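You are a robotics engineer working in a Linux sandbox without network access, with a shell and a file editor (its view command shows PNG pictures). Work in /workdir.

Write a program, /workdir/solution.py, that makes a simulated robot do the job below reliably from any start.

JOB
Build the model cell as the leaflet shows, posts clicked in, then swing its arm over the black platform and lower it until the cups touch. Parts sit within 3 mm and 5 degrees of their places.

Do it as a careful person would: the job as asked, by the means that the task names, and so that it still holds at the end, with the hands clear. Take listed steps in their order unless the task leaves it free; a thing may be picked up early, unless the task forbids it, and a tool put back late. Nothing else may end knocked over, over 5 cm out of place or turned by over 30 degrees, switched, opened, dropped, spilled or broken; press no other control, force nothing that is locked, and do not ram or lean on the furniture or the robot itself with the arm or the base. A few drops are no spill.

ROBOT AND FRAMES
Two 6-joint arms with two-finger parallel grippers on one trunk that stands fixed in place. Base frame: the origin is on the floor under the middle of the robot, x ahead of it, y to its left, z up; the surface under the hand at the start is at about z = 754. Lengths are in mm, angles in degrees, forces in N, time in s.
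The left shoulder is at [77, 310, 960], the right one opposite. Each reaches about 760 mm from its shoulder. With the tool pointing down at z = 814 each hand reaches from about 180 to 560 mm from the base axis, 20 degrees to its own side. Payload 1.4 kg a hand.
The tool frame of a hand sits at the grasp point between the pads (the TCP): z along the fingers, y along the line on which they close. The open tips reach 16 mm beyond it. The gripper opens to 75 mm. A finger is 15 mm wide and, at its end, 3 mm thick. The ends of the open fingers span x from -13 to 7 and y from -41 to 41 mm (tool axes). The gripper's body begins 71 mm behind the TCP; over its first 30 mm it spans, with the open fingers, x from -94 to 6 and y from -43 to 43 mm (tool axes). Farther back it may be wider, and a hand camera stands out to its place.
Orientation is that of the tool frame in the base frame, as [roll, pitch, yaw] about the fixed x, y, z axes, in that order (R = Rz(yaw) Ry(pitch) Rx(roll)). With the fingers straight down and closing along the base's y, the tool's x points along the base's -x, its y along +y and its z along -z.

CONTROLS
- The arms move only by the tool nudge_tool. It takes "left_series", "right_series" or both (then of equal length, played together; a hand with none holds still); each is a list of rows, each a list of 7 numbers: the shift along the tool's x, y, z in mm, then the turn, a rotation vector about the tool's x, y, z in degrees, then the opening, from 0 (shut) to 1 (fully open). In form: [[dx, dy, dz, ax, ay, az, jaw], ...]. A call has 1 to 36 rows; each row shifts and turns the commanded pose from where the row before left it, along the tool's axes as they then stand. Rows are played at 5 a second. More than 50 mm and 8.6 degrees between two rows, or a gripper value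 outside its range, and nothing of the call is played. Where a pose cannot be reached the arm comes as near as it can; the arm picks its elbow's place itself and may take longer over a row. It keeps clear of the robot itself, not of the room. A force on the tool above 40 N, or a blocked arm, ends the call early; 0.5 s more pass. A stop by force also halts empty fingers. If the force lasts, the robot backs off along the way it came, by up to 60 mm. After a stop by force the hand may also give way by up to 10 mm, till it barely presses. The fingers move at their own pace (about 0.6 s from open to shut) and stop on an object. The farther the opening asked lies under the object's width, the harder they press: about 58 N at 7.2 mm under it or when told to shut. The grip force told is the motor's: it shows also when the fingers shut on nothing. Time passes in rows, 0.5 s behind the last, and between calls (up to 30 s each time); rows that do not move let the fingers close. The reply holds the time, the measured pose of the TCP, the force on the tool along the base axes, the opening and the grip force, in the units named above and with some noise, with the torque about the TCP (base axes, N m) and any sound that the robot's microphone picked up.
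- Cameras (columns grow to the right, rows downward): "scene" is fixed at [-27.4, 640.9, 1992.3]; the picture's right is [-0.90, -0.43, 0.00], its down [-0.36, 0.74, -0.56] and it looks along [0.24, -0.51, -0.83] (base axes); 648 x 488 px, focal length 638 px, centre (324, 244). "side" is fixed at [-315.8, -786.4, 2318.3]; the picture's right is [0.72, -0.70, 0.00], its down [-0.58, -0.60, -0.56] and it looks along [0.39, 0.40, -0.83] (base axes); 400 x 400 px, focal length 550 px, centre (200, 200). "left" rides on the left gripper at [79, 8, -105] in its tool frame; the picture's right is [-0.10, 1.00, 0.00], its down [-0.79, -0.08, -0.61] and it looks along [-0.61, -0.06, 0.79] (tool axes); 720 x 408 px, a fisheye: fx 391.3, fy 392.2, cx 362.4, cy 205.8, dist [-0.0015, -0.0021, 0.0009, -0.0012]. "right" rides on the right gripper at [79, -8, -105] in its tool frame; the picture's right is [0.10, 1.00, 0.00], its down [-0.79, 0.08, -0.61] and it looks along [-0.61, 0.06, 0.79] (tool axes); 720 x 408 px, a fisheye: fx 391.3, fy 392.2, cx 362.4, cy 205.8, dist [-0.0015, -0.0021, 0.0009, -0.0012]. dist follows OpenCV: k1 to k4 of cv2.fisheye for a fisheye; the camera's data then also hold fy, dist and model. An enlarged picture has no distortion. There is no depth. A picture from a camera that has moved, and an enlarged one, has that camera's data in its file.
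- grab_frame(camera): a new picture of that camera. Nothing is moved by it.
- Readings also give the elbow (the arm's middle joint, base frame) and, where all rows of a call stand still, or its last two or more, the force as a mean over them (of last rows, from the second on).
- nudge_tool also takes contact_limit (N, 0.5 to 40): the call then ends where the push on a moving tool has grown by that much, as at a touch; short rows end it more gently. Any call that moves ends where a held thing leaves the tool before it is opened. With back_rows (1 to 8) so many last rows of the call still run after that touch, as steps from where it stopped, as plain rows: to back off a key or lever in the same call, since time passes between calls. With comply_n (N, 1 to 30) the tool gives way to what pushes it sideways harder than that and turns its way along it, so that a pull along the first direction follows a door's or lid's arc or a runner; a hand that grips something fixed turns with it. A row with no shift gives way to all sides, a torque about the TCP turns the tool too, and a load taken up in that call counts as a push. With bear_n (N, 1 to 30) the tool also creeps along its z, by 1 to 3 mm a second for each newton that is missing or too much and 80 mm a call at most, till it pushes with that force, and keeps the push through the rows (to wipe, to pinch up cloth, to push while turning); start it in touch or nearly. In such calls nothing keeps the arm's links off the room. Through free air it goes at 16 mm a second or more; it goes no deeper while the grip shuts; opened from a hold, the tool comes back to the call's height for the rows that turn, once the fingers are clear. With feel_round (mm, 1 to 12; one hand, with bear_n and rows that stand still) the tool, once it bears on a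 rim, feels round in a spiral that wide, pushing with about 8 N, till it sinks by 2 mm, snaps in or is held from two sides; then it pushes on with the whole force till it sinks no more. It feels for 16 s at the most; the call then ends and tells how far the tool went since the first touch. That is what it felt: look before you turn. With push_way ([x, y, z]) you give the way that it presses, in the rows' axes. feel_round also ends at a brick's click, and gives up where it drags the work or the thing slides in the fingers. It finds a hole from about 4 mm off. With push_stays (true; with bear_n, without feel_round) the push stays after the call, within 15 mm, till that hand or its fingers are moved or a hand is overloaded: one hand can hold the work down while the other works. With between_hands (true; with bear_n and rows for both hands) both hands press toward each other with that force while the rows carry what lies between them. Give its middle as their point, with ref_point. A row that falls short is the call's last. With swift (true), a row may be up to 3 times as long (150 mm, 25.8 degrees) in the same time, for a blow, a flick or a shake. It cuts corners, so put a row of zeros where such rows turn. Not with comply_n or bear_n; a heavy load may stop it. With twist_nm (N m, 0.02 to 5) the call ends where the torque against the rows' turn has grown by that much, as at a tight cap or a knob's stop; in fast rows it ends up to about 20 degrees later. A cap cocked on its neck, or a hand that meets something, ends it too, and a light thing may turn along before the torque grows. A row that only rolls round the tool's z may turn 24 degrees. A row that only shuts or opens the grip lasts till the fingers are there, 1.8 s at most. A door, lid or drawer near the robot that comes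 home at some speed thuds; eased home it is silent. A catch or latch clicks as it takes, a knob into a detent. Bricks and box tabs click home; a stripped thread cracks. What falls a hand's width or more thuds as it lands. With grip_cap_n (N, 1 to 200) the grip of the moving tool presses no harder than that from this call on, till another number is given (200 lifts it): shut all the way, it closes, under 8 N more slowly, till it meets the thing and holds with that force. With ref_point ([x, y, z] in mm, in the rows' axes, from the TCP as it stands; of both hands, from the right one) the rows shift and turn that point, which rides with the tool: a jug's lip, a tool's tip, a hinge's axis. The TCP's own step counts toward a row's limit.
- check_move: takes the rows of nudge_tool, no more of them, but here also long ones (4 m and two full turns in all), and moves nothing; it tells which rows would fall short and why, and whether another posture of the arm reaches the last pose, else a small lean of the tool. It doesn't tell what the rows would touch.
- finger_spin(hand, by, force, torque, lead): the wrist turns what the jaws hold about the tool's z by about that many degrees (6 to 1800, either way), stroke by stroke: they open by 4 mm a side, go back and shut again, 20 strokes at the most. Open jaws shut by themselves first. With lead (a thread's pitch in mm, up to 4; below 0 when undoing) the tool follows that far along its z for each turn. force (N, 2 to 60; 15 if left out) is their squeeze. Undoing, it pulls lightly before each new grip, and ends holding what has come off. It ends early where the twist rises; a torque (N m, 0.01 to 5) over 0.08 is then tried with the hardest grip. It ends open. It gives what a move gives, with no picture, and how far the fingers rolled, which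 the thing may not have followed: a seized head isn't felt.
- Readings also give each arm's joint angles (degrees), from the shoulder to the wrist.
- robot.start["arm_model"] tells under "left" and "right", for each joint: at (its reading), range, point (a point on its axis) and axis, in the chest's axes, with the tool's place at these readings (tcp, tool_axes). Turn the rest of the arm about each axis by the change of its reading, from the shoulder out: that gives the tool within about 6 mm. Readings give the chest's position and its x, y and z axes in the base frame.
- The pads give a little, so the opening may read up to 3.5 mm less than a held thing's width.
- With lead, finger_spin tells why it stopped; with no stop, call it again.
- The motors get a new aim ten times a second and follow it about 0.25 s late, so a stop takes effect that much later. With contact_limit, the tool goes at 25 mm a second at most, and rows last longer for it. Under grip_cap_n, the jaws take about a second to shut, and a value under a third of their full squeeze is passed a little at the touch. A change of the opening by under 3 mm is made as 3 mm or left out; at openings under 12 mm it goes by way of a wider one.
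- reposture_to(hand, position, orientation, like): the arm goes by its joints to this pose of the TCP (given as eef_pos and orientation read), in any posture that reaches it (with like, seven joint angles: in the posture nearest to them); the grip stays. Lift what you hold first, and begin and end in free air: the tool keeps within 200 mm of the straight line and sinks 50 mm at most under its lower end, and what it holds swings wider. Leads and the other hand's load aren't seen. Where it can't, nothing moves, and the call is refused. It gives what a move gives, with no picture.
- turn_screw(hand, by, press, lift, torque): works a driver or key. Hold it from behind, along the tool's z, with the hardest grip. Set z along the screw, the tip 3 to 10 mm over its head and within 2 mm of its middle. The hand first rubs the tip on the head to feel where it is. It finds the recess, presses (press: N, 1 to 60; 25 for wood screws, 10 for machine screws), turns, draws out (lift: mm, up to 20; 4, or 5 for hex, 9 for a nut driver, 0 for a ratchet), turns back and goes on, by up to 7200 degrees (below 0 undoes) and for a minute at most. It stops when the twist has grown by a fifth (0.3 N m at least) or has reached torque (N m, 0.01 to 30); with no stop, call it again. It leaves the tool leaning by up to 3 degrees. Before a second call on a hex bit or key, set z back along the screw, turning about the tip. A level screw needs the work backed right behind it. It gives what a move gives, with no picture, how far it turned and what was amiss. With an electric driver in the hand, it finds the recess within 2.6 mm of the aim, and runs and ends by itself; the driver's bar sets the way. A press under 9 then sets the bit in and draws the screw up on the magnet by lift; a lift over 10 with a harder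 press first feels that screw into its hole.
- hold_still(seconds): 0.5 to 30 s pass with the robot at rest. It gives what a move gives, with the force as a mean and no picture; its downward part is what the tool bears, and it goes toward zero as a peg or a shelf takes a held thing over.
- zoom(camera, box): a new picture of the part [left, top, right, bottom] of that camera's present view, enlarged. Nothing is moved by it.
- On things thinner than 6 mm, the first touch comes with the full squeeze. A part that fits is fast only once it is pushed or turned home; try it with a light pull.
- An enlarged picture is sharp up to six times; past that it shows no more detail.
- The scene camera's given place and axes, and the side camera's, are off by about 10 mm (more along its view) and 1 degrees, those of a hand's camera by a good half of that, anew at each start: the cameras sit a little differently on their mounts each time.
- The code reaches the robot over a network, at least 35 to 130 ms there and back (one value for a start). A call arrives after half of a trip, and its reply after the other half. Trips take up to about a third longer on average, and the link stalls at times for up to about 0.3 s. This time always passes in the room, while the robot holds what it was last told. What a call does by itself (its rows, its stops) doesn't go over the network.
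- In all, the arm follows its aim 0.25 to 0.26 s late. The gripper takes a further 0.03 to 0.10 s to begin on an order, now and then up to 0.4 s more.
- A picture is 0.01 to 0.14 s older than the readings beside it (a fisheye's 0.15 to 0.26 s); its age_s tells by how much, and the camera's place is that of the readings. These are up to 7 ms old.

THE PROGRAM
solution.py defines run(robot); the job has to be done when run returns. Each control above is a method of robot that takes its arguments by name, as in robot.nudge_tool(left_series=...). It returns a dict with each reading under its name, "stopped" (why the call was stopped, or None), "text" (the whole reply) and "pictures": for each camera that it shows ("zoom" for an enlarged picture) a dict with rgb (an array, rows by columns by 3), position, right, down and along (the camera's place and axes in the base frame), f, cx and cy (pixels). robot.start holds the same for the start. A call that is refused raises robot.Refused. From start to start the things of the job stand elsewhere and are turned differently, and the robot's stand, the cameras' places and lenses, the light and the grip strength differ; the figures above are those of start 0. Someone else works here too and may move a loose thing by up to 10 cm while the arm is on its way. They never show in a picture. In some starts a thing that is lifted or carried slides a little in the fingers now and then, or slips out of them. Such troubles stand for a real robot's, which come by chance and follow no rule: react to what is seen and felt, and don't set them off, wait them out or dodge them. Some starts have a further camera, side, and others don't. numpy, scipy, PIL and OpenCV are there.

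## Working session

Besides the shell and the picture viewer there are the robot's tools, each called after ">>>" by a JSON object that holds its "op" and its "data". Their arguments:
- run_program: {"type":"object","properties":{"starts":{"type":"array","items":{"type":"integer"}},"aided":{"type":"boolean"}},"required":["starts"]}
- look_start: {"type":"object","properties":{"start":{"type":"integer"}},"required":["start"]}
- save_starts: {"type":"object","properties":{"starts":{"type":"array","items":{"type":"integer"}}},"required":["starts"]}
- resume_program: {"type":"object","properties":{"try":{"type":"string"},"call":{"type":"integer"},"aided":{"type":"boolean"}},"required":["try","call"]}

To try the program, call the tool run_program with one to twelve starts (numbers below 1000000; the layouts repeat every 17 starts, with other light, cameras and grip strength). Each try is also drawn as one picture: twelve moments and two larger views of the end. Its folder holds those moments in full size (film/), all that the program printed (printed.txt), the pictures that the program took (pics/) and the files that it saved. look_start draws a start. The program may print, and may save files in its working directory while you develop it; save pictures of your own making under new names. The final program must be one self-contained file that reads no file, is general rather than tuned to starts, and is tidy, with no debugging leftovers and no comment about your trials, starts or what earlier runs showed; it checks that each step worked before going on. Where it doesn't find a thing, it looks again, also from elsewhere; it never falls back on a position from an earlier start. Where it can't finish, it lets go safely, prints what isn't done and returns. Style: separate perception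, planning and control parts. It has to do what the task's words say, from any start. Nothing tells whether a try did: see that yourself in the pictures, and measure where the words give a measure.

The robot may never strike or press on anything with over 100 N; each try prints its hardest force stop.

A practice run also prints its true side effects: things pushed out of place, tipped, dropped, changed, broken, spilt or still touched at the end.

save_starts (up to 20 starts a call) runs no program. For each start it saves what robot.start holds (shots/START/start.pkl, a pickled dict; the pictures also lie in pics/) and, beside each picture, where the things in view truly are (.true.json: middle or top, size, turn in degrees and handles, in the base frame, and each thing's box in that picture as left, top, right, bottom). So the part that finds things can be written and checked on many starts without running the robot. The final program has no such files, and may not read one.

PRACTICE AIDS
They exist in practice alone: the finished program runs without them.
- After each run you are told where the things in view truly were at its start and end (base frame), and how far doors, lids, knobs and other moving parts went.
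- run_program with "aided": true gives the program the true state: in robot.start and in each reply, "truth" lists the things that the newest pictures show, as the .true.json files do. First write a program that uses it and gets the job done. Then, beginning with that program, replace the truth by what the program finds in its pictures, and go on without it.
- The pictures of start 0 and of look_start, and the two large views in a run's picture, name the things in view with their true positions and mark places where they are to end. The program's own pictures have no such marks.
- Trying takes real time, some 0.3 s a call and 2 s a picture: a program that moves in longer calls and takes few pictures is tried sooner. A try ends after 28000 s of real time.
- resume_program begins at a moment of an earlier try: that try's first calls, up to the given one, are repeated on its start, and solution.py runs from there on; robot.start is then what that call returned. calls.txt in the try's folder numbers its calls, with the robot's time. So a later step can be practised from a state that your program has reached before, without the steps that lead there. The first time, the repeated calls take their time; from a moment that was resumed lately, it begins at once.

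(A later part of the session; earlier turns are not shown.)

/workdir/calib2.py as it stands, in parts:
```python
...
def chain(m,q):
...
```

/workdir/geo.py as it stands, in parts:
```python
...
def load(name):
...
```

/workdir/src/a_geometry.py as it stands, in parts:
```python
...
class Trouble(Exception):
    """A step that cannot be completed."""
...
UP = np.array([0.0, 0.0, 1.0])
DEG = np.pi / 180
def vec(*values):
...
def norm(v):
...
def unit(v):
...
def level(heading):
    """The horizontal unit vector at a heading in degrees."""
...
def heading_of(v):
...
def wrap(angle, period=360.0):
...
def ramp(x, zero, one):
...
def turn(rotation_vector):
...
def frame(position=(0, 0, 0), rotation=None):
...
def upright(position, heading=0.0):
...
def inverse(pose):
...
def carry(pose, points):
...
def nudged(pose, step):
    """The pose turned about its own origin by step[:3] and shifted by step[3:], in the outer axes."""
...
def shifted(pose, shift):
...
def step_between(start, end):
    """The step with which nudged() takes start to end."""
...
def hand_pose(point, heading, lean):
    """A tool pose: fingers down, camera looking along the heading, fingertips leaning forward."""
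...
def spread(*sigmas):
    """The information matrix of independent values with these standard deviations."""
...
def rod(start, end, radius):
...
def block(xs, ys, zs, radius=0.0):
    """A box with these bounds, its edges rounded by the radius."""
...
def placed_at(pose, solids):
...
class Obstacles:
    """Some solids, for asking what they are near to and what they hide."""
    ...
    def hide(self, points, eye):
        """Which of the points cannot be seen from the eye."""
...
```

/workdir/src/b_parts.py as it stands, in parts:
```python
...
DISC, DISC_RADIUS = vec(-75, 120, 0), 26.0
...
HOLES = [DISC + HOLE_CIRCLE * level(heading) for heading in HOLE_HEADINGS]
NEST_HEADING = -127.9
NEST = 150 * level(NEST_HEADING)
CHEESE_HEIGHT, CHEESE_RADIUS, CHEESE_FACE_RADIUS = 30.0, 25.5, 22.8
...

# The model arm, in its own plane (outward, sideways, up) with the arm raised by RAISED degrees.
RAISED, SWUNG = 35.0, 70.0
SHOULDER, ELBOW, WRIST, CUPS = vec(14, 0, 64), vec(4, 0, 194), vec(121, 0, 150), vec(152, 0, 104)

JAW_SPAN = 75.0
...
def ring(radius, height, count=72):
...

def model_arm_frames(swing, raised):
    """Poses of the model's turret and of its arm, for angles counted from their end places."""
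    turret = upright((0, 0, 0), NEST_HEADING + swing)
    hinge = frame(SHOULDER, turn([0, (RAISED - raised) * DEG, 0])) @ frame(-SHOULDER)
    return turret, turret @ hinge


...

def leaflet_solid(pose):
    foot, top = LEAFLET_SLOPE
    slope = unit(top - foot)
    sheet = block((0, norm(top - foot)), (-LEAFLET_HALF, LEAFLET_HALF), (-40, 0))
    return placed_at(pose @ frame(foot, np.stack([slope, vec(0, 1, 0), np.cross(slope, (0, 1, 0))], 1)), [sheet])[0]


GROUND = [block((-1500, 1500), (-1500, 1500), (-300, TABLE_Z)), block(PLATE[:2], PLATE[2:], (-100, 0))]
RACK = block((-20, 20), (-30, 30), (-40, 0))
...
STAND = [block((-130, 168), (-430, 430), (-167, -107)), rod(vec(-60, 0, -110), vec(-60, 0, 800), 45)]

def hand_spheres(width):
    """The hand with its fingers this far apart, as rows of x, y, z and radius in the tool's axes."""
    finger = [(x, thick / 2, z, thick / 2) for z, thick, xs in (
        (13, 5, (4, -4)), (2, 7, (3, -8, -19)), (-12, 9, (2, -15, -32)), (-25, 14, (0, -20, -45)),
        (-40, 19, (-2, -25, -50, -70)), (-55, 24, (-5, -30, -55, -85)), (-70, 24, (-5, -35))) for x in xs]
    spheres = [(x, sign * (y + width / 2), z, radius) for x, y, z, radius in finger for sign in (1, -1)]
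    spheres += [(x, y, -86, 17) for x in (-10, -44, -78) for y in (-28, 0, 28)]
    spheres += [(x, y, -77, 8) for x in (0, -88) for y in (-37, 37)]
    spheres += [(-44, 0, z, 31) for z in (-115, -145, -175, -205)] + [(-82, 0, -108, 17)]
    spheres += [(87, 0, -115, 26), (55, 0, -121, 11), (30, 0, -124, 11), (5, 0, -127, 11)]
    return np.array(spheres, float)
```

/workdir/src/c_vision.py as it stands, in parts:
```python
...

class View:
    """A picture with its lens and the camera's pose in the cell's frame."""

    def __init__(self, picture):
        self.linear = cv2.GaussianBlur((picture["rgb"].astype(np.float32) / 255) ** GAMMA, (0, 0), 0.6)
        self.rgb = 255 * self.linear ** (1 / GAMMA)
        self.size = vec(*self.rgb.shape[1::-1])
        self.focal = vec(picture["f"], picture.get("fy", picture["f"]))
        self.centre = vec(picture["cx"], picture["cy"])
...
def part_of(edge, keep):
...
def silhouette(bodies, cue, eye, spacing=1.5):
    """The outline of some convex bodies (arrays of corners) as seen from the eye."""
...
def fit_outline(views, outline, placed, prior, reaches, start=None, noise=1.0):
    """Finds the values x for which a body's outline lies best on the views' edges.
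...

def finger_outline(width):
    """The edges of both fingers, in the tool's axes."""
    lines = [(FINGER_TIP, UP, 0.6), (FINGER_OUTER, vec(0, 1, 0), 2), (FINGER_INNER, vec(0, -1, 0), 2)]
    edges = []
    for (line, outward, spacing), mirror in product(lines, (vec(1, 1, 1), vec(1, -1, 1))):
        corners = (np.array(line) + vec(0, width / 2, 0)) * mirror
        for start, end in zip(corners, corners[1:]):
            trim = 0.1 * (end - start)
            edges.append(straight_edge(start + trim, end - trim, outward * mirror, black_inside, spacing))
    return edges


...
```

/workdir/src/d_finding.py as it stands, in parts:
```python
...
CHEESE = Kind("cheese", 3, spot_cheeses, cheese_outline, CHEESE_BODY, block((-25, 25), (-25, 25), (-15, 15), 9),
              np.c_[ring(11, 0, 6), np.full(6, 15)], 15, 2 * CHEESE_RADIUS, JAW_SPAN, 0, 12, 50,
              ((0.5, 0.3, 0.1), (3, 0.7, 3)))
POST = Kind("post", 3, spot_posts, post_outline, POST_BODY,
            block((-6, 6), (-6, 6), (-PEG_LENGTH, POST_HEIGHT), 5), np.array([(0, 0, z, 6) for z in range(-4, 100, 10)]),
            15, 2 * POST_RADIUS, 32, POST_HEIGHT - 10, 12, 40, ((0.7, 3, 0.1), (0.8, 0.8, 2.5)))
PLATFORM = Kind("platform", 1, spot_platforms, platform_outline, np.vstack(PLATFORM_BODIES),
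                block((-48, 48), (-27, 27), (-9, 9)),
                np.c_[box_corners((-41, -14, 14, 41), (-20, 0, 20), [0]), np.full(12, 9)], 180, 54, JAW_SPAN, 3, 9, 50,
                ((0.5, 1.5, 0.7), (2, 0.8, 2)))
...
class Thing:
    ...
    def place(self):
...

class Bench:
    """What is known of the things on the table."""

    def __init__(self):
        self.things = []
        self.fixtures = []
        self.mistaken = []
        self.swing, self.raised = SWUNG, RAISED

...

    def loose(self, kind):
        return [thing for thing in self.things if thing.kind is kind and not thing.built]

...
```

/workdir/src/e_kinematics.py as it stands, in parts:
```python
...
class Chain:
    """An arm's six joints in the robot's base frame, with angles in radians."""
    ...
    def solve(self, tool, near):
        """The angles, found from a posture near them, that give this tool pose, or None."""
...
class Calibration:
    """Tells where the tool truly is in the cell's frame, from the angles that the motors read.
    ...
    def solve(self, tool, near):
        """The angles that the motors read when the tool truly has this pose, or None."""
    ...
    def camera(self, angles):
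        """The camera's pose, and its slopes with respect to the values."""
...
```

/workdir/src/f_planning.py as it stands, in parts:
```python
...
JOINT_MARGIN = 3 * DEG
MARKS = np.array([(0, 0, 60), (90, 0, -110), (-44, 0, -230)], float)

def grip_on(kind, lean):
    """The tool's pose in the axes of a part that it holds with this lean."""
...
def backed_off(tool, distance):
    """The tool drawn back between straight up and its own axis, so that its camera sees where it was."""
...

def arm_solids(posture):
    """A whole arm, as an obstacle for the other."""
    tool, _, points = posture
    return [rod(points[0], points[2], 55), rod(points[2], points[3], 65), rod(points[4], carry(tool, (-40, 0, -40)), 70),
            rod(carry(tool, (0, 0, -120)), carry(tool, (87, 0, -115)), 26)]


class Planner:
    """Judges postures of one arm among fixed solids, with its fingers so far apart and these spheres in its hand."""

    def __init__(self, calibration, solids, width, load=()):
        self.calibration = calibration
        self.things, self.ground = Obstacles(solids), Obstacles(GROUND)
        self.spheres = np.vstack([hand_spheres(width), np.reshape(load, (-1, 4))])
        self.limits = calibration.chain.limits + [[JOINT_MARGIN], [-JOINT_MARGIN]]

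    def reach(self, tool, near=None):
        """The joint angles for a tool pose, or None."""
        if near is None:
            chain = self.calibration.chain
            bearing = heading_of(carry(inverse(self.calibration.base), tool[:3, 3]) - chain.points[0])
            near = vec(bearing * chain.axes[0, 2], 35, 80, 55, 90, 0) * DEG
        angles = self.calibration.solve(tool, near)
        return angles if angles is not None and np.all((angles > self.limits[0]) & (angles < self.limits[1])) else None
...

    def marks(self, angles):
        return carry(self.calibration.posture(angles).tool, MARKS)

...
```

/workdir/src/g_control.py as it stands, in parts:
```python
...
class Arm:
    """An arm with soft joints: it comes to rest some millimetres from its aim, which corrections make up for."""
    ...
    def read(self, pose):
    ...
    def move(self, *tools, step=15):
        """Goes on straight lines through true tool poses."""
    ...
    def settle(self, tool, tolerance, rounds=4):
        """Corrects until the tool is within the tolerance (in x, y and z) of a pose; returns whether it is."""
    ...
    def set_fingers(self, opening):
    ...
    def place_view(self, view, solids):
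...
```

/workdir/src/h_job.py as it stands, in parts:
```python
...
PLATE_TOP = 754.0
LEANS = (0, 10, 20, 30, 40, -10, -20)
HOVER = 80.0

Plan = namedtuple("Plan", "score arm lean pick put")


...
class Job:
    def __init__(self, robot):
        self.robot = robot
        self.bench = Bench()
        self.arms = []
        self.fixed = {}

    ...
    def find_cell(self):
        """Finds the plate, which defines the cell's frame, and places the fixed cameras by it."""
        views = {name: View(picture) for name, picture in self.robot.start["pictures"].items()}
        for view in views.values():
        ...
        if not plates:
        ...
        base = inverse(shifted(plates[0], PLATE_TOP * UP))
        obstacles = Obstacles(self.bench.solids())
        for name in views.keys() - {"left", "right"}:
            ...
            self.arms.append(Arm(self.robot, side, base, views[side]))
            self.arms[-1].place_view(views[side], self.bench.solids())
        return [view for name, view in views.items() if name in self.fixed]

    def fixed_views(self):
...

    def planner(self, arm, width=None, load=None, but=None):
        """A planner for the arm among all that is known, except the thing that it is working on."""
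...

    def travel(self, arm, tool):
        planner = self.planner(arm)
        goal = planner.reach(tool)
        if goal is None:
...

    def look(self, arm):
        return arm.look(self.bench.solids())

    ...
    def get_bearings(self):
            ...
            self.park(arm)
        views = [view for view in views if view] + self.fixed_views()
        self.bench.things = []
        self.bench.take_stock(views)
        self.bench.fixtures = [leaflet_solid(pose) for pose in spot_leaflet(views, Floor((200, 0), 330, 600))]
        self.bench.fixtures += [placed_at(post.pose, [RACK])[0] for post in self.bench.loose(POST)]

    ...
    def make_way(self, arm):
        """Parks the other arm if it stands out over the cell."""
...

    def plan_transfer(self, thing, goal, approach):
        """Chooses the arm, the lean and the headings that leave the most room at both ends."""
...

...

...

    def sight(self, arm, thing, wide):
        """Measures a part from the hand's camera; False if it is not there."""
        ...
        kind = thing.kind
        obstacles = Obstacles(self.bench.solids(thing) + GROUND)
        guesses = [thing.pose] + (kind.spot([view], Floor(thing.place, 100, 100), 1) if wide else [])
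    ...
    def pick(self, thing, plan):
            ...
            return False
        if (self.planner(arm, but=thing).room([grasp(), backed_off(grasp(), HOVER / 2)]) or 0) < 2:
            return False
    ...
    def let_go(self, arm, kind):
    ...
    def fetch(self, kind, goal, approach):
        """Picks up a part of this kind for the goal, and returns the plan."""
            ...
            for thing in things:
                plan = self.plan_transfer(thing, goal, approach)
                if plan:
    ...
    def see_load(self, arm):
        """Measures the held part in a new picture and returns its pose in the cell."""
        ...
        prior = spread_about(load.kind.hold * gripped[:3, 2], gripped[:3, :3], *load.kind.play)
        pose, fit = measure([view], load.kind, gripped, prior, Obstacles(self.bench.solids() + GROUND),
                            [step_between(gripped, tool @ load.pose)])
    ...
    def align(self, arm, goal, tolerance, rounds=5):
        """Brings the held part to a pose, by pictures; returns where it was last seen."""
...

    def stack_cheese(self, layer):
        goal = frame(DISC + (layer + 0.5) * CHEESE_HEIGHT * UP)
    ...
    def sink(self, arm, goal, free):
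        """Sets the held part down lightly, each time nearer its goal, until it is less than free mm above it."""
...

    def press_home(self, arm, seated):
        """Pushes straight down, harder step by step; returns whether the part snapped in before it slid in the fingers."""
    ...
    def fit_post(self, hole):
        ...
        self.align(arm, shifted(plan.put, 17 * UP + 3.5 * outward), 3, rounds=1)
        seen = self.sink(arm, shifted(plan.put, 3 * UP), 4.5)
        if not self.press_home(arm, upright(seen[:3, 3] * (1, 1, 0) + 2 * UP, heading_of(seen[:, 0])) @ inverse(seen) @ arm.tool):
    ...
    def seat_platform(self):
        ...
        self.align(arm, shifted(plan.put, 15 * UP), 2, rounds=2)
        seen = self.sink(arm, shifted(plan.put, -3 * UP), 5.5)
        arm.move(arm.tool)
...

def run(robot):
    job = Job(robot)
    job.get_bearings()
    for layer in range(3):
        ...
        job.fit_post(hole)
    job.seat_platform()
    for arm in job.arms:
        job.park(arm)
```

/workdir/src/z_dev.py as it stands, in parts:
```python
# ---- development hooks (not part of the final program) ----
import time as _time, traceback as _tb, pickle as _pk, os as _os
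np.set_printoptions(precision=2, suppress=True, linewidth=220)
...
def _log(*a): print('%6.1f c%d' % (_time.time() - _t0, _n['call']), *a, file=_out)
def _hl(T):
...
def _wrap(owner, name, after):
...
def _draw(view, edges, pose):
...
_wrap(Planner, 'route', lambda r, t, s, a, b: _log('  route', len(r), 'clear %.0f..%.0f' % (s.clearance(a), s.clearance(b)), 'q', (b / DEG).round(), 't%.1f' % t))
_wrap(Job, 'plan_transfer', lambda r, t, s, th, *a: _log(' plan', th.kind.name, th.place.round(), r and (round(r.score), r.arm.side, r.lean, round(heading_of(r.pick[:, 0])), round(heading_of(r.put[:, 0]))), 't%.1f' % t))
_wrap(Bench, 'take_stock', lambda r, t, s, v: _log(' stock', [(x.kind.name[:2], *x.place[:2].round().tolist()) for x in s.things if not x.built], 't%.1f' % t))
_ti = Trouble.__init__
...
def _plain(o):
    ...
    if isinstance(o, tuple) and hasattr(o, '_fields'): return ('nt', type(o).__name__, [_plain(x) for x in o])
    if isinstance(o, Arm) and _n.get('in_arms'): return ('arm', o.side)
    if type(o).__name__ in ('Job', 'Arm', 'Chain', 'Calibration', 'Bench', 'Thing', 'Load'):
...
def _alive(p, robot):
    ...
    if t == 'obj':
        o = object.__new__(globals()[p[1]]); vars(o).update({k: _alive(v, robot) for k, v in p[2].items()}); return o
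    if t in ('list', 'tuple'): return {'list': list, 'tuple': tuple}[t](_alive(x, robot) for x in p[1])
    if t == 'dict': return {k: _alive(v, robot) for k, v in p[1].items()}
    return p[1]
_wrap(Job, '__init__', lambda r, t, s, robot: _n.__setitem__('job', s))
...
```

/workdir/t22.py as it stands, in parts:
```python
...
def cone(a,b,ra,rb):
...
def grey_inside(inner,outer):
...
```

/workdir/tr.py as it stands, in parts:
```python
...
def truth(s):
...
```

View /workdir/v/a.png

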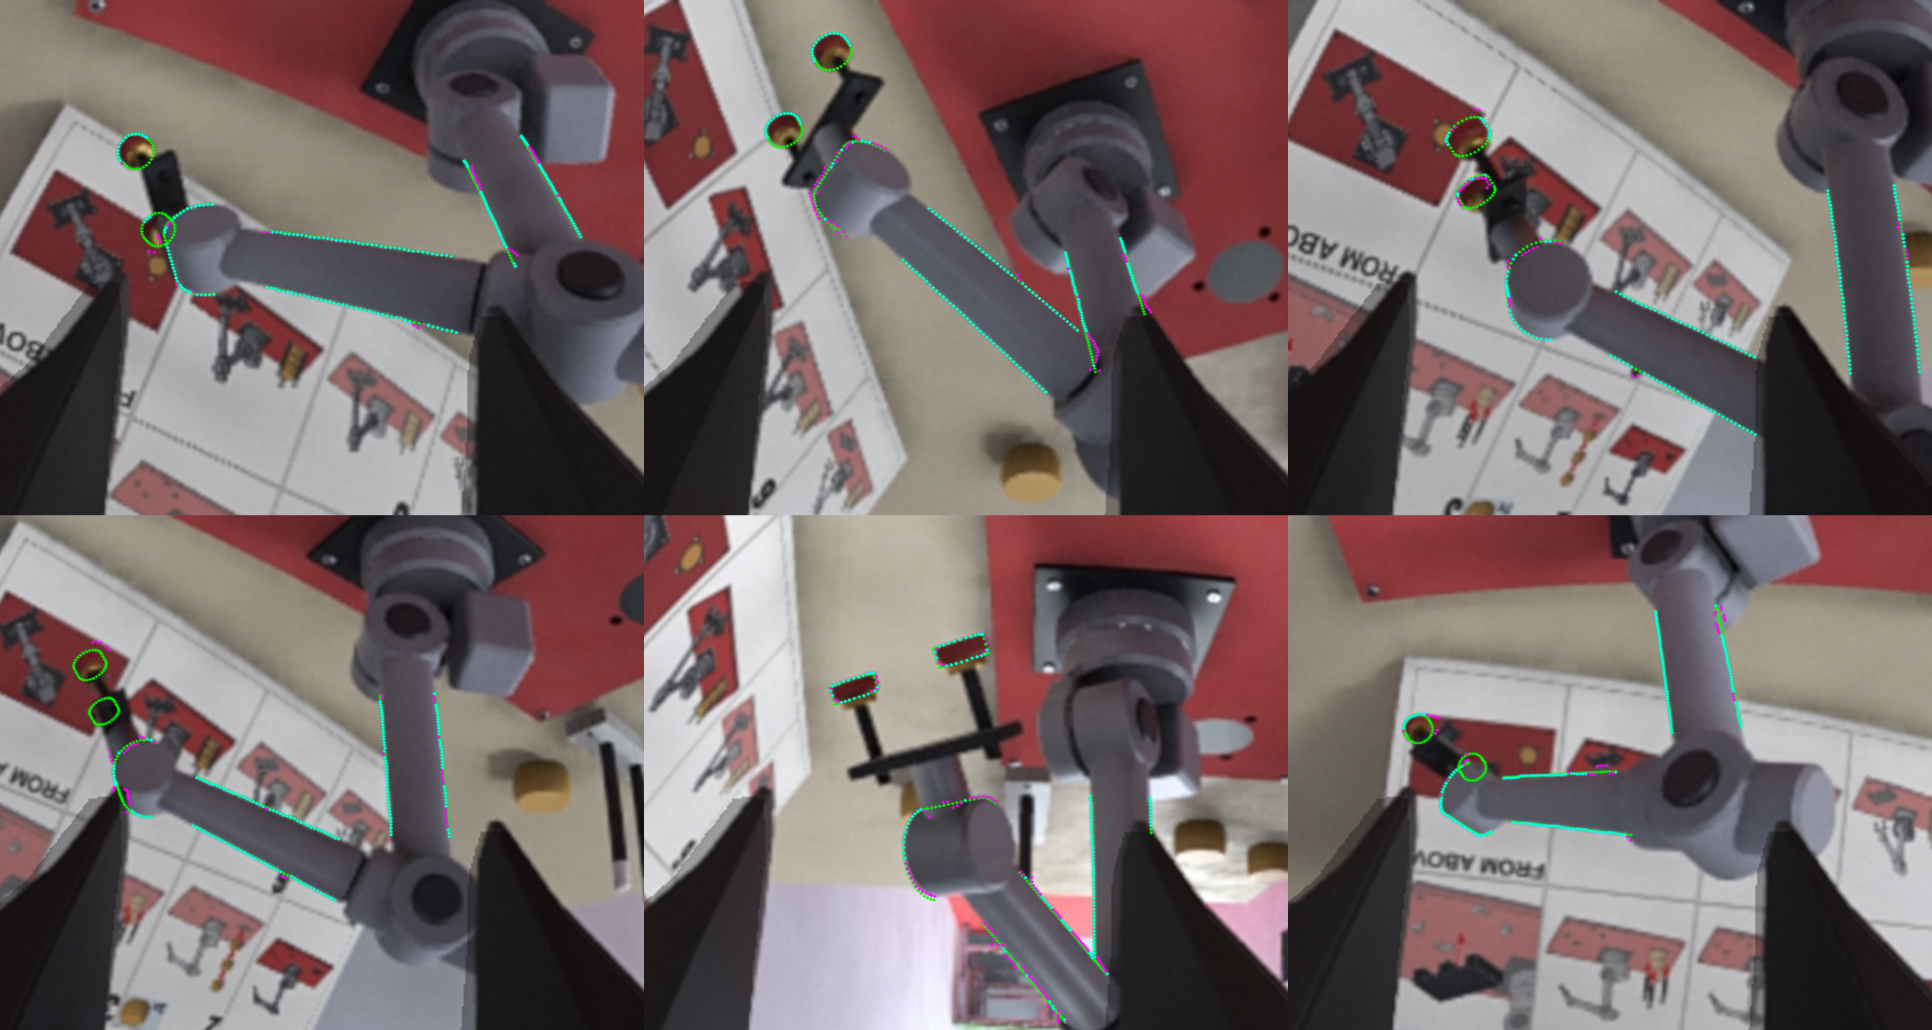

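View /workdir/start0/pics/000_scene.png

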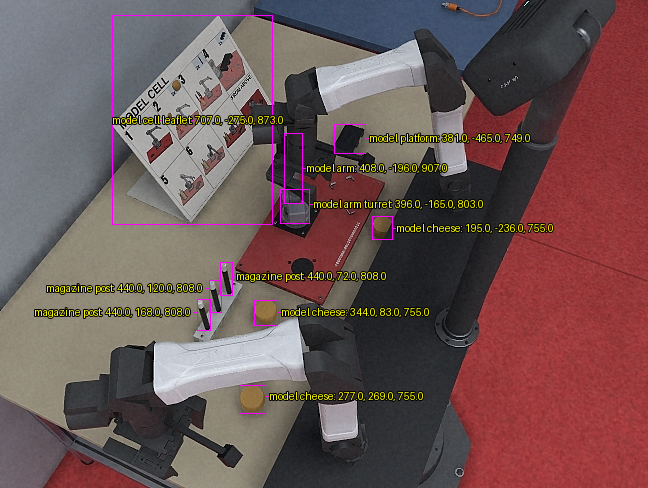

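```bash
cd /workdir && cp -r src /tmp/src_backup_1 && python3 - <<'P'
import re
def sub(path, old, new, count=1):
    s=open(path).read(); assert old in s, (path, old); open(path,'w').write(s.replace(old,new,count) if count else s.replace(old,new))
B='src/b_parts.py'
sub(B,'''# The model arm, in its own plane (outward, sideways, up) with the arm raised by RAISED degrees.
RAISED, SWUNG = 35.0, 70.0
SHOULDER, ELBOW, WRIST, CUPS = vec(14, 0, 64), vec(4, 0, 194), vec(121, 0, 150), vec(152, 0, 104)
''','''# The model arm's setting is its swing and its rise in degrees, both counted from where it is to end.
# Its joints are given in its own axes (outward, sideways, up) as the leaflet's first picture shows it.
SWING, RISE = 0, 1
FIRST_SETTING = vec(70, 35)
SHOULDER, ELBOW, WRIST, CUPS = vec(14, 0, 64), vec(4.1, 0, 196.6), vec(120.4, 0, 148.3), vec(151.5, 0, 103.8)
SIDEWAYS, FOREARM = vec(0, 1, 0), unit(WRIST - ELBOW)
''')
s=open(B).read()
a=s.index('def model_arm_frames'); b=s.index('def leaflet_solid')
s=s[:a]+'''def cone(start, end, first_radius, last_radius):
    pose, (_, _, half), _ = rod(start, end, 0)
    return carry(pose, np.vstack([ring(first_radius, -half, 36), ring(last_radius, half, 36)]))


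MODEL_LINKS = [cone(SHOULDER, ELBOW, 12.7, 11.8), cone(ELBOW, WRIST, 12.5, 8.5),
               cone(WRIST - 9.7 * SIDEWAYS, WRIST + 9.7 * SIDEWAYS, 13.2, 13.2)]
MODEL_CUPS = [cone(CUPS + y * SIDEWAYS + vec(-2.8, 0, 3.9), CUPS + y * SIDEWAYS, 6.6, 6.6) for y in (-19, 19)]


def model_pose(setting):
    """The pose of the model arm's own axes."""
    hinge = frame(SHOULDER, turn(SIDEWAYS * (FIRST_SETTING[RISE] - setting[RISE]) * DEG)) @ frame(-SHOULDER)
    return upright((0, 0, 0), NEST_HEADING + setting[SWING]) @ hinge


def model_setting(point, place):
    """The setting at which a point in the model arm's plane is at this place."""
    rise = np.arctan2(place[2] - SHOULDER[2], norm(place[:2]) - SHOULDER[0]) - np.arctan2(*(point - SHOULDER)[::-2])
    return vec(wrap(heading_of(place) - NEST_HEADING), FIRST_SETTING[RISE] + rise / DEG)


def model_solids(setting):
    """The room that the model takes; its forearm comes last."""
    on_turret = [block((-34, 34), (-34, 34), (0, 45), 15), rod(SHOULDER - 14 * SIDEWAYS, SHOULDER + 22 * SIDEWAYS, 25),
                 block((-58, -10), (-28, 28), (40, 98), 5)]
    bar = CUPS + vec(-8, 0, 12)
    on_arm = [rod(SHOULDER, ELBOW, 15), rod(ELBOW - 8 * SIDEWAYS, ELBOW + 8 * SIDEWAYS, 23),
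              rod(ELBOW - 28 * FOREARM, ELBOW + 22 * FOREARM, 19), rod(WRIST, (WRIST + CUPS) / 2, 9),
              rod(bar - 20 * SIDEWAYS, bar + 20 * SIDEWAYS, 20), rod(WRIST - 6 * SIDEWAYS, WRIST + 6 * SIDEWAYS, 15),
              rod(ELBOW, WRIST, 12)]
    return placed_at(model_pose((setting[SWING], FIRST_SETTING[RISE])), on_turret) + placed_at(model_pose(setting), on_arm)


'''+s[b:]
open(B,'w').write(s)
C='src/c_vision.py'
sub(C,'''class View:''','''def grey_inside(inner, outer):
    return ramp(inner.golden, -0.08, -0.14) * (1 - inner.red) * ramp(inner.light, 0.2, 0.3) * ramp(inner.light, 1.5, 1.2)


class View:''')
sub(C,'''def finger_outline''','''def model_outline(eye):
    """The plain stretches of the model's upper arm and forearm, the end of its wrist, and its cups."""
    upper, fore, wrist = (silhouette([link], grey_inside, eye)[0] for link in MODEL_LINKS)
    return [part_of(upper, abs(upper.points[:, 2] - 130) < 35), part_of(fore, abs(fore.points[:, 0] - 70) < 30),
            part_of(wrist, wrist.points[:, 0] > 118), *silhouette(MODEL_CUPS, red_inside, eye)]


def finger_outline''')
D='src/d_finding.py'
s=open(D).read()
a=s.index('class Bench'); b=s.index('    def loose(self, kind)')
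s=s[:a]+'''def measure_model(views, guesses, sigma):
    """The model arm's setting that fits best near one of the guesses, or None."""
    def fit_near(guess):
        fit = fit_outline(views, model_outline, lambda x, view: inverse(view.pose) @ model_pose(guess + x),
                          spread(sigma, sigma), (20, 12, 7, 4, 3))
        return fit._replace(x=guess + fit.x)

    fit = max(map(fit_near, guesses), key=lambda fit: fit.count)
    return fit.x if fit.share > 0.35 and fit.count > 30 else None


class Bench:
    """What is known of the things on the table and of the arms above it."""

    def __init__(self):
        self.things = []
        self.fixtures = []
        self.mistaken = []
        self.setting = FIRST_SETTING
        self.arms = []

    def solids(self, arm, but=None, model=None):
        """All that is in an arm's way or sight, but for one thing; the model's solids may be given."""
        parts = [placed_at(thing.pose, [thing.kind.solid])[0] for thing in self.things if thing is not but]
        robot = [solid for other in self.arms if other is not arm for solid in arm_solids(other.posture)]
        robot += placed_at(arm.calibration.base @ arm.chest, STAND)
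        return parts + self.fixtures + robot + (model or model_solids(self.setting))

'''+s[b:]
open(D,'w').write(s)

F='src/f_planning.py'
s=open(F).read()
a=s.index('def arm_solids'); b=s.index('class Planner')
arm_solids=s[a:b]; s=s[:a]+s[b:]
sub(B,'def hand_spheres', arm_solids+'def hand_spheres')
s=s.replace('''    """Judges postures of one arm among fixed solids, with its fingers so far apart and these spheres in its hand."""

    def __init__(self, calibration, solids, width, load=()):
        self.calibration = calibration
        self.things, self.ground = Obstacles(solids), Obstacles(GROUND)
        self.spheres = np.vstack([hand_spheres(width), np.reshape(load, (-1, 4))])
        self.limits = calibration.chain.limits + [[JOINT_MARGIN], [-JOINT_MARGIN]]
''','''    """Judges postures of one arm among fixed solids: with its hand as it is, or empty and opened to a width."""

    def __init__(self, arm, solids, width=None):
        self.calibration = arm.calibration
        self.things, self.ground = Obstacles(solids), Obstacles(GROUND)
        self.spheres = hand_spheres(width or max(arm.width, arm.opening))
        if arm.load and not width:
            held = arm.load.kind.spheres
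            self.spheres = np.vstack([self.spheres, np.c_[carry(arm.load.pose, held[:, :3]), held[:, 3]]])
        self.limits = arm.chain.limits + [[JOINT_MARGIN], [-JOINT_MARGIN]]
''')
s=s.replace('''    def marks(self, angles):''','''    def sees(self, tool, points):
        """The share of these points that nothing hides from the camera."""
        return 1 - self.things.hide(points, carry(tool, self.calibration.mount[:3, 3])).mean()

    def marks(self, angles):''')
s=s.replace('''MARKS = np''','''HOVER = 80.0
MODEL_OPENING = 46.0
MARKS = np''')
s=s.rstrip('\n')+'''


Transfer = namedtuple("Transfer", "score arm lean pick put")
Handhold = namedtuple("Handhold", "score arm point grip end")


def plan_transfer(bench, thing, goal, approach):
    """Chooses the arm, the lean and the headings that leave the most room at both ends, or None."""
    kind = thing.kind
    plans = []
    for arm in bench.arms:
        planner = Planner(arm, bench.solids(arm, thing), kind.opening)

        def best(pose, grip, way, points, worth):
            rated = []
            for heading in heading_of(pose[:, 0]) + np.arange(0, 360, kind.period):
                turned = abs(wrap(heading - heading_of(pose[:3, 3] - arm.foot)))
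                part = upright(pose[:3, 3], heading)
                tools = way(part @ grip)
                room = planner.room(tools) if turned < 118 else None
                if room is not None and room > 2:
                    sight = planner.sees(tools[1], carry(part, points))
                    rated.append((30 * np.log(min(room, 30)) - turned / 10 + worth * sight, part))
            return max(rated, key=lambda pair: pair[0], default=None)

        for lean in (0, 10, 20, 30, 40, -10, -20):
            grip = grip_on(kind, lean)
            put = best(goal, grip, lambda tool: [tool, shifted(tool, approach), shifted(tool, kind.lift * UP)],
                       kind.spheres[:, :3], 15)
            pick = put and best(thing.pose, grip, lambda tool: [
                tool, backed_off(tool, HOVER), backed_off(tool, HOVER / 2), shifted(tool, kind.lift * UP)], kind.corners, 50)
            if pick:
                plans.append(Transfer(pick[0] + put[0] - abs(lean - 5) / 2, arm, lean, pick[1], put[1]))
    return max(plans, key=lambda plan: plan.score, default=None)


def drawn_back(tool, distance):
    return tool @ frame((0, 0, -distance))


def plan_handhold(bench, goal):
    """Chooses the grip on the model's forearm that takes it farthest towards a setting, or None."""
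    settings = np.linspace(bench.setting, goal, 8)
    beyond = 8 * unit(goal - bench.setting)
    plans = []
    for arm in bench.arms:
        planners = [Planner(arm, bench.solids(arm, model=model_solids(s)[:-1]), MODEL_OPENING) for s in settings]
        for along, heading, lean, roll in product((55, 75, 95), (0, 180), range(-30, 61, 15), (0, 25, -25, 50, -50)):
            point = ELBOW + along * FOREARM
            grip = frame(point, turn(FOREARM * roll * DEG)) @ drawn_back(hand_pose((0, 0, 0), heading, lean), 4)
            rooms = []
            for planner, setting in zip(planners, settings):
                tool = model_pose(setting) @ grip
                room = planner.room([tool, drawn_back(tool, HOVER / 2), drawn_back(tool, HOVER)])
                if (room or 0) < 4 or planner.reach(model_pose(setting + beyond) @ grip) is None:
                    break
                rooms.append(room)
            if len(rooms) > 1:
                score = 40 * len(rooms) + 20 * np.log(min(*rooms, 15)) + along / 4 - abs(roll) / 5
                plans.append(Handhold(score, arm, point, grip, settings[len(rooms) - 1]))
    return max(plans, key=lambda plan: plan.score, default=None)


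'''
open(F,'w').write(s)

H='src/h_job.py'
s=open(H).read()
a=s.index('    def plan_transfer'); b=s.index('    def sight')
s=s[:a]+s[b:]
a=s.index('    def planner('); b=s.index('    def travel')
s=s[:a]+s[b:]
s=s.replace('''LEANS = (0, 10, 20, 30, 40, -10, -20)
HOVER = 80.0

Plan = namedtuple("Plan", "score arm lean pick put")
''','')
s=s.replace('self.arms = []','self.arms = self.bench.arms')
s=s.replace('obstacles = Obstacles(self.bench.solids())','obstacles = Obstacles(model_solids(self.bench.setting))')
s=s.replace('place_view(views[side], self.bench.solids())','place_view(views[side], self.bench.solids(self.arms[-1]))')
s=s.replace('self.planner(arm)','Planner(arm, self.bench.solids(arm))')
s=s.replace('arm.look(self.bench.solids())','arm.look(self.bench.solids(arm))')
s=s.replace('self.bench.solids(thing) + GROUND','self.bench.solids(arm, thing) + GROUND')
s=s.replace('self.bench.solids() + GROUND','self.bench.solids(arm) + GROUND')
s=s.replace('self.planner(arm, but=thing)','Planner(arm, self.bench.solids(arm, thing))')
s=s.replace('self.plan_transfer(thing','plan_transfer(self.bench, thing')
s=s.replace('''        views = [view for view in views if view] + self.fixed_views()
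''','''        views = [view for view in views if view]
        self.see_model(views)
        views += self.fixed_views()
''')
a=s.index('    def stack_cheese')
s=s[:a]+'''    def sink(self, arm, goal, rock, done):
        """Sets the held part down lightly, each time nearer to a goal just under its place, until it is done."""
        seen, clear = self.see_load(arm), 0.0
        for _ in range(16):
            miss, aimed = step_between(seen, goal), arm.aimed
            low = nudged(seen, miss * (0.7, 0.7, 0.7, 0.55, 0.55, 0)) @ inverse(seen) @ aimed
            low[2, 3] = arm.tool[2, 3] + miss[5]
            down = [shifted(low, height * UP) for height in (11, 8, 5.5, 3.5, 1.5, 0)]
            around = [shifted(low, rock * level(heading)) for heading in (0, 180, 90, 270) if rock]
            arm.move(shifted(aimed, clear * UP), *down, *around, low)
            seen, clear = self.see_load(arm), 7.0
            if done(seen[:3, 3]):
                return seen
        raise Trouble(f"the {arm.load.kind.name} does not go into its place")

    def stack_cheese(self, layer):
        goal = frame(DISC + (layer + 0.5) * CHEESE_HEIGHT * UP)
        plan = self.fetch(CHEESE, goal, 30 * UP)
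        arm = plan.arm
        self.travel(arm, shifted(plan.put, 25 * UP) @ inverse(arm.load.pose))
        self.align(arm, shifted(plan.put, 10 * UP), 2, rounds=1)
        seen = self.sink(arm, shifted(plan.put, -1.5 * UP), 0, lambda place: norm((place - DISC)[:2]) < 0.9)
        self.let_go(arm, CHEESE)
        thing = Thing(CHEESE, upright(seen[:3, 3] * (1, 1, 0) + goal[2, 3] * UP), built=True)
        self.bench.things.append(thing)
        self.sight(arm, thing, wide=False)

'''+s[s.index('    def press_home'):]
s=s.replace('self.sink(arm, shifted(plan.put, 3 * UP), 4.5)','self.sink(arm, shifted(plan.put, 3 * UP), 3.5, lambda place: place[2] < 7.5)')
s=s.replace('self.sink(arm, shifted(plan.put, -3 * UP), 5.5)','self.sink(arm, shifted(plan.put, -3 * UP), 3.5, lambda place: place[2] < goal[2, 3] + 2.5)')
s=s.replace('''

def run(robot):''','''
    # Moving the model arm

    def see_model(self, views):
        """Measures the model arm's setting, searching its whole range where it is not as expected."""
        everywhere = [vec(*setting) for setting in product(range(-20, 90, 10), range(0, 45, 10))]
        for guesses, sigma in (([self.bench.setting], 3), (everywhere, 6)):
            setting = measure_model(views, guesses, sigma)
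            if setting is not None:
                self.bench.setting = setting
                return
        raise Trouble("the model arm is not to be seen")

    def steer(self, plan, joint):
        """Turns one joint of the gripped model; the command leads by as much as its friction takes."""
        arm, bench = plan.arm, self.bench
        pose = model_pose(bench.setting)
        grip, held = inverse(pose) @ arm.aimed, carry(inverse(arm.tool) @ pose, plan.point)
        way = np.sign(plan.end - bench.setting) * np.eye(2)[joint]
        command = bench.setting
        for _ in range(20):
            left = (plan.end - bench.setting) @ way
            if left < 0.4 or (command - bench.setting) @ way > 25:
                break
            step = np.clip(0.7 * left, 0.8, 12) * way
            arm.move(*(model_pose(s) @ grip for s in np.linspace(command, command + step, 6)[1:]))
            command = command + step
            bench.setting = model_setting(plan.point, carry(arm.tool, held))
        arm.move(*(model_pose(s) @ grip for s in np.linspace(command, bench.setting + 0.5 * way, 4)[1:]))

    def turn_model(self, joint, end):
        """Grips the model's forearm, takes one joint towards an angle, lets go and looks at the outcome."""
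        goal = np.where(np.arange(2) == joint, end, self.bench.setting)
        plan = plan_handhold(self.bench, goal)
        if not plan:
            raise Trouble("the model arm cannot be gripped")
        arm = plan.arm

        def grasp(back=0):
            return drawn_back(model_pose(self.bench.setting) @ plan.grip, back)

        self.make_way(arm)
        arm.opening = MODEL_OPENING
        self.travel(arm, grasp(HOVER))
        self.see_model([self.look(arm)])
        arm.move(grasp(40), grasp(10), grasp(3), grasp())
        arm.settle(grasp(), 2)
        arm.set_fingers(0)
        self.steer(plan, joint)
        arm.set_fingers(arm.width + 8)
        arm.set_fingers(MODEL_OPENING)
        arm.move(grasp(20), grasp(HOVER))
        self.see_model([self.look(arm)])

    def swing_model(self):
        for _ in range(4):
            if abs(self.bench.setting[SWING]) < 1:
                return
            self.turn_model(SWING, 0)

    def lower_model(self):
        self.turn_model(RISE, -1.0)


def run(robot):''')
s=s.replace('''    job.seat_platform()
''','''    job.seat_platform()
    job.swing_model()
    job.lower_model()
''')
open(H,'w').write(s)
Z='src/z_dev.py'
sub(Z,"_wrap(Job, 'plan_transfer',","_wrap(globals(), 'plan_transfer',")
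sub(Z,"_wrap(Bench,","""_wrap(globals(), 'plan_handhold', lambda r, t, b, goal: _log(' handhold', goal, r and (round(r.score), r.arm.side, r.point.round(), _hl(r.grip), r.grip[2, 1].round(2), r.end), 't%.1f' % t))
def _after_model(r, t, views, guesses, sigma):
    _log('  model', r, 'guesses', len(guesses), guesses[0], 't%.1f' % t); v = views[-1]; pose = model_pose(guesses[0] if r is None else r)
    edges = [e._replace(points=carry(pose, e.points)) for e in model_outline(carry(inverse(pose), v.pose[:3, 3]))] + getattr(v, 'plate', [])
    cv2.imwrite('fit_%03d.jpg' % _n['call'], _draw(v, edges, np.eye(4))[..., ::-1], [1, 80])
_wrap(globals(), 'measure_model', _after_model)
_wrap(globals(), 'model_setting', lambda r, *a: _log('  setting', r))
_wrap(Bench,""")
sub(Z,"if isinstance(o, Arm) and _n.get('in_arms'): return ('arm', o.side)","if isinstance(o, Job): o = _copy.copy(o); del o.arms")
sub(Z,"import time as _time,","import copy as _copy, time as _time,")
sub(Z,"for k, v in p[2].items()}); return o\n","for k, v in p[2].items()})\n        if p[1] == 'Job': o.arms = o.bench.arms\n        return o\n")
P
./build.sh; python3 - <<'P'
import pickle
s=pickle.load(open('/workdir/shots/0/start.pkl','rb')); print(s.keys()); print(s['arm_model']['right'])
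P
cat tr.py
```

```text
1768 solution.py
dict_keys(['stopped', 'text', 'time_s', 'left_eef_pos', 'left_orientation', 'left_force', 'left_moment', 'left_grip_width', 'left_grip_force', 'left_joint angles', 'left_elbow', 'right_eef_pos', 'right_orientation', 'right_force', 'right_moment', 'right_grip_width', 'right_grip_force', 'right_joint angles', 'right_elbow', 'chest position', 'chest axes', 'pictures', 'arm_model'])
{'at': [30.67, 15.01, 0.0, 90.31, 74.79, 89.78, 30.57], 'range': [[-148.0, 173.0], [-88.0, 118.0], [0.0, 0.0], [2.0, 175.0], [-88.0, 88.0], [2.0, 178.0], [-118.0, 118.0]], 'point': [[60.0, -300.0, -40.9], [77.2, -289.8, 0.0], [77.2, -289.8, 0.0], [136.0, -254.9, 255.0], [352.9, -126.3, 248.1], [386.7, -106.2, 174.0], [352.6, -126.3, 138.8]], 'axis': [[0.0, 0.0, 1.0], [-0.5101, 0.8601, 0.0], [0.0, 0.0, 0.0], [-0.5101, 0.8601, 0.0], [-0.5101, 0.8601, 0.0], [-0.8601, -0.5101, 0.002], [-0.0037, 0.0023, -1.0]], 'slides': [False, False, False, False, False, False, False], 'tcp': [308.1, -126.1, 8.0], 'tool_axes': [[-1.0, -0.0019, 0.0037], [-0.0019, 1.0, 0.0023], [-0.0037, 0.0023, -1.0]]}
import json,glob,pickle,numpy as np
def truth(s):
    T={}
    for f in glob.glob(f'/workdir/shots/{s}/pics/*.true.json'):
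        for t in json.load(open(f))['things']: T[(t['name'],tuple(t['centre']))]=t
    return list(T.values())
if __name__=='__main__':
  for s in range(17):
    T=truth(s); d=pickle.load(open(f'shots/{s}/start.pkl','rb'))
    pv=np.array([t['pivot'] for t in T if t['name']=='model arm turret'][0])
    g=lambda n:[(np.array(t['centre'])-pv)[:2].astype(int).tolist()+([int(t['yaw'])] if n!='model cheese' else []) for t in T if t['name']==n]
    print(s,pv[:2],'ch',g('model cheese'),'pl',g('model platform'),'lf',g('model cell leaflet'),'L',np.round(d['left_eef_pos']),'R',np.round(d['right_eef_pos']),d['chest position'])
```

```bash
cd /workdir && cat > ideal.py <<'P'
from lib import *
from tr import truth
import time
class R: pass
def ideal(s):
    T=truth(s); d=pickle.load(open(f'shots/{s}/start.pkl','rb'))
    pv=np.array([t['pivot'] for t in T if t['name']=='model arm turret'][0],float); pv[2]=754
    b=Bench(); r=R(); r.start=d
    for side in ('left','right'):
        a=Arm.__new__(Arm); a.robot=r; a.side=side; a.chest=frame(d['chest position']); a.chain=Chain(d['arm_model'][side],a.chest[:3,3])
        a.told_mount=inverse(a.chain.tool)@View(d['pictures'][side]).told_pose
        a.calibration=Calibration(a.chain,frame(-pv),a.told_mount); a.opening=a.width=75; a.load=None
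        o=np.sign(a.chain.points[0,1]); a.angles=a.chain.solve(hand_pose(a.chain.points[0]+270*level(45*o)+vec(0,0,40),35*o,10),a.chain.home)
        b.arms.append(a)
    for t in T:
        c=np.array(t['centre'])-pv
        if t['name']=='model cheese': b.things.append(Thing(CHEESE,frame(c)))
        if t['name']=='model platform': b.things.append(Thing(PLATFORM,upright(c,t['yaw'])))
        if t['name']=='model cell leaflet': b.fixtures.append(leaflet_solid(upright(c*(1,1,0)-66*level(t['yaw']+90),t['yaw']+90)))
    for y in (247,295,343):
        b.things.append(Thing(POST,frame((45,y,0)))); b.fixtures+=placed_at(frame((45,y,0)),[RACK])
    return b,pv
def hl(T): return 'h%.0f l%.0f r%.0f' % (heading_of(np.cross(T[:3, 1], UP)), np.degrees(np.arctan2(T[:3, 2] @ unit(np.cross(T[:3, 1], UP)), -T[2, 2])), np.degrees(np.arcsin(T[2,1])))
def show(p): return p and '%d %s l%d %d>%d'%(p.score,p.arm.side[0],p.lean,heading_of(p.pick[:,0]),heading_of(p.put[:,0]))
P
cat > t30.py <<'P'
from ideal import *
for s in range(17):
    b,pv=ideal(s); t0=time.time(); out=[]
    b.things=[Thing(CHEESE,frame(DISC+(k+.5)*30*UP),True) for k in range(3)]+[Thing(POST,frame(h),True) for h in HOLES]+[Thing(PLATFORM,upright(NEST+9*UP,NEST_HEADING+90),True)]
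    for j,end in ((0,0),(1,-1)):
        for _ in range(3):
            goal=np.where(np.arange(2)==j,end,b.setting)
            p=plan_handhold(b,goal)
            if not p: out.append('NONE'); break
            out.append('%s %d x%d %s ->%s |'%(p.arm.side[0],p.score,p.point[0],hl(p.grip),p.end.round())); b.setting=p.end
            if abs(p.end[j]-end)<.1: break
    print(s,pv[:2],*out,'%.1f'%(time.time()-t0))
P
python3 t30.py
```

```text
0 [ 395. -175.] r 382 x91 h155 l34 r-45 ->[ 0. 35.] | r 396 x91 h180 l15 r0 ->[ 0. -1.] | 9.3
1 [445. -75.] r 392 x91 h170 l34 r-23 ->[ 0. 35.] | r 397 x91 h180 l30 r0 ->[ 0. -1.] | 11.0
2 [ 445. -125.] r 388 x91 h170 l18 r-23 ->[ 0. 35.] | r 397 x91 h180 l30 r0 ->[ 0. -1.] | 9.4
3 [ 445. -175.] r 382 x91 h155 l34 r-45 ->[ 0. 35.] | r 397 x91 h180 l30 r0 ->[ 0. -1.] | 12.7
4 [ 395. -175.] r 382 x91 h155 l34 r-45 ->[ 0. 35.] | r 396 x91 h180 l15 r0 ->[ 0. -1.] | 12.7
5 [445. -75.] r 392 x91 h170 l34 r-23 ->[ 0. 35.] | r 397 x91 h180 l30 r0 ->[ 0. -1.] | 14.8
6 [445. -25.] r 392 x91 h170 l34 r-23 ->[ 0. 35.] | r 397 x91 h180 l30 r0 ->[ 0. -1.] | 11.6
7 [495. -75.] r 392 x91 h170 l34 r-23 ->[ 0. 35.] | r 397 x91 h180 l30 r0 ->[ 0. -1.] | 11.0
8 [495. -25.] r 392 x91 h170 l34 r-23 ->[ 0. 35.] | r 397 x91 h180 l30 r0 ->[ 0. -1.] | 11.9
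9 [ 445. -125.] r 388 x91 h170 l18 r-23 ->[ 0. 35.] | r 397 x91 h180 l30 r0 ->[ 0. -1.] | 11.6
10 [ 445. -125.] r 388 x91 h170 l18 r-23 ->[ 0. 35.] | r 397 x91 h180 l30 r0 ->[ 0. -1.] | 14.6
11 [495. -25.] r 392 x91 h170 l34 r-23 ->[ 0. 35.] | r 397 x91 h180 l30 r0 ->[ 0. -1.] | 13.3
12 [395. -75.] r 392 x91 h170 l34 r-23 ->[ 0. 35.] | r 396 x91 h180 l15 r0 ->[ 0. -1.] | 10.7
13 [ 395. -175.] r 382 x91 h155 l34 r-45 ->[ 0. 35.] | r 396 x91 h180 l15 r0 ->[ 0. -1.] | 8.9
14 [445.  25.] r 392 x91 h170 l34 r-23 ->[ 0. 35.] | r 397 x91 h180 l30 r0 ->[ 0. -1.] | 12.8
15 [ 445. -175.] r 382 x91 h155 l34 r-45 ->[ 0. 35.] | r 397 x91 h180 l30 r0 ->[ 0. -1.] | 12.2
16 [ 445. -175.] r 382 x91 h155 l34 r-45 ->[ 0. 35.] | r 397 x91 h180 l30 r0 ->[ 0. -1.] | 11.0
```

>>> {"op": "run_program", "data": {"starts": [2]}}

```text
start 2: the program ran to its end; ended at 283 s after 156 calls; force stops 0; side effects: cell post is still touched; picture: runs/019_start2/film.png
truly, at the start (base frame, mm): model platform middle [299.0, -465.0, 749.0], turned -131.0 degrees; model cheese middle [571.0, 146.0, 755.0], turned -88.0 degrees; model cheese middle [326.0, 212.0, 755.0], turned 40.0 degrees; model cheese middle [236.0, 265.0, 755.0], turned -63.0 degrees; magazine post middle [490.0, 218.0, 808.0], turned -90.0 degrees; magazine post middle [490.0, 170.0, 808.0], turned -90.0 degrees; magazine post middle [490.0, 122.0, 808.0], turned -90.0 degrees; model arm middle [458.0, -146.0, 907.0], turned to 35.0 degrees (shut -6.0, open 40.0); model arm turret middle [446.0, -115.0, 803.0], turned to 70.0 degrees (shut -25.0, open 85.0); model cell leaflet middle [709.0, -128.0, 873.0], turned -103.0 degrees
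truly, at the end (base frame, mm): model platform middle [299.0, -465.0, 749.0], turned -131.0 degrees; model cheese middle [370.0, -6.0, 799.0], turned -88.0 degrees; model cheese middle [371.0, -5.0, 769.0], turned 115.0 degrees; model cheese middle [371.0, -6.0, 829.0], turned -4.0 degrees; magazine post middle [490.0, 218.0, 808.0], turned -90.0 degrees; magazine post middle [353.0, 24.0, 810.0], turned -75.0 degrees; magazine post middle [403.0, -5.0, 809.0], turned -135.0 degrees; model arm turret middle [446.0, -115.0, 803.0], turned to 70.0 degrees (shut -25.0, open 85.0); model arm middle [458.0, -146.0, 907.0], turned to 35.0 degrees (shut -6.0, open 40.0); model cell leaflet middle [709.0, -128.0, 873.0], turned -103.0 degrees
truly, parts that move: model arm turns from -6 (shut) to 40 (open) degrees: 35 at the start, 35 to 35 on the way, 35 at the end; model arm turret turns from -25 (shut) to 85 (open) degrees: 70 at the start, 70 to 70 on the way, 70 at the end
Traceback (most recent call last):
  File "solution.py", line 1766, in run
    else: _run(robot)
          ~~~~^^^^^^^
  File "solution.py", line 1661, in run
    job.fit_post(hole)
    ~~~~~~~~~~~~^^^^^^
  File "solution.py", line 1575, in fit_post
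    raise Trouble("a post does not click in")
<run_path>.Trouble: a post does not click in
```

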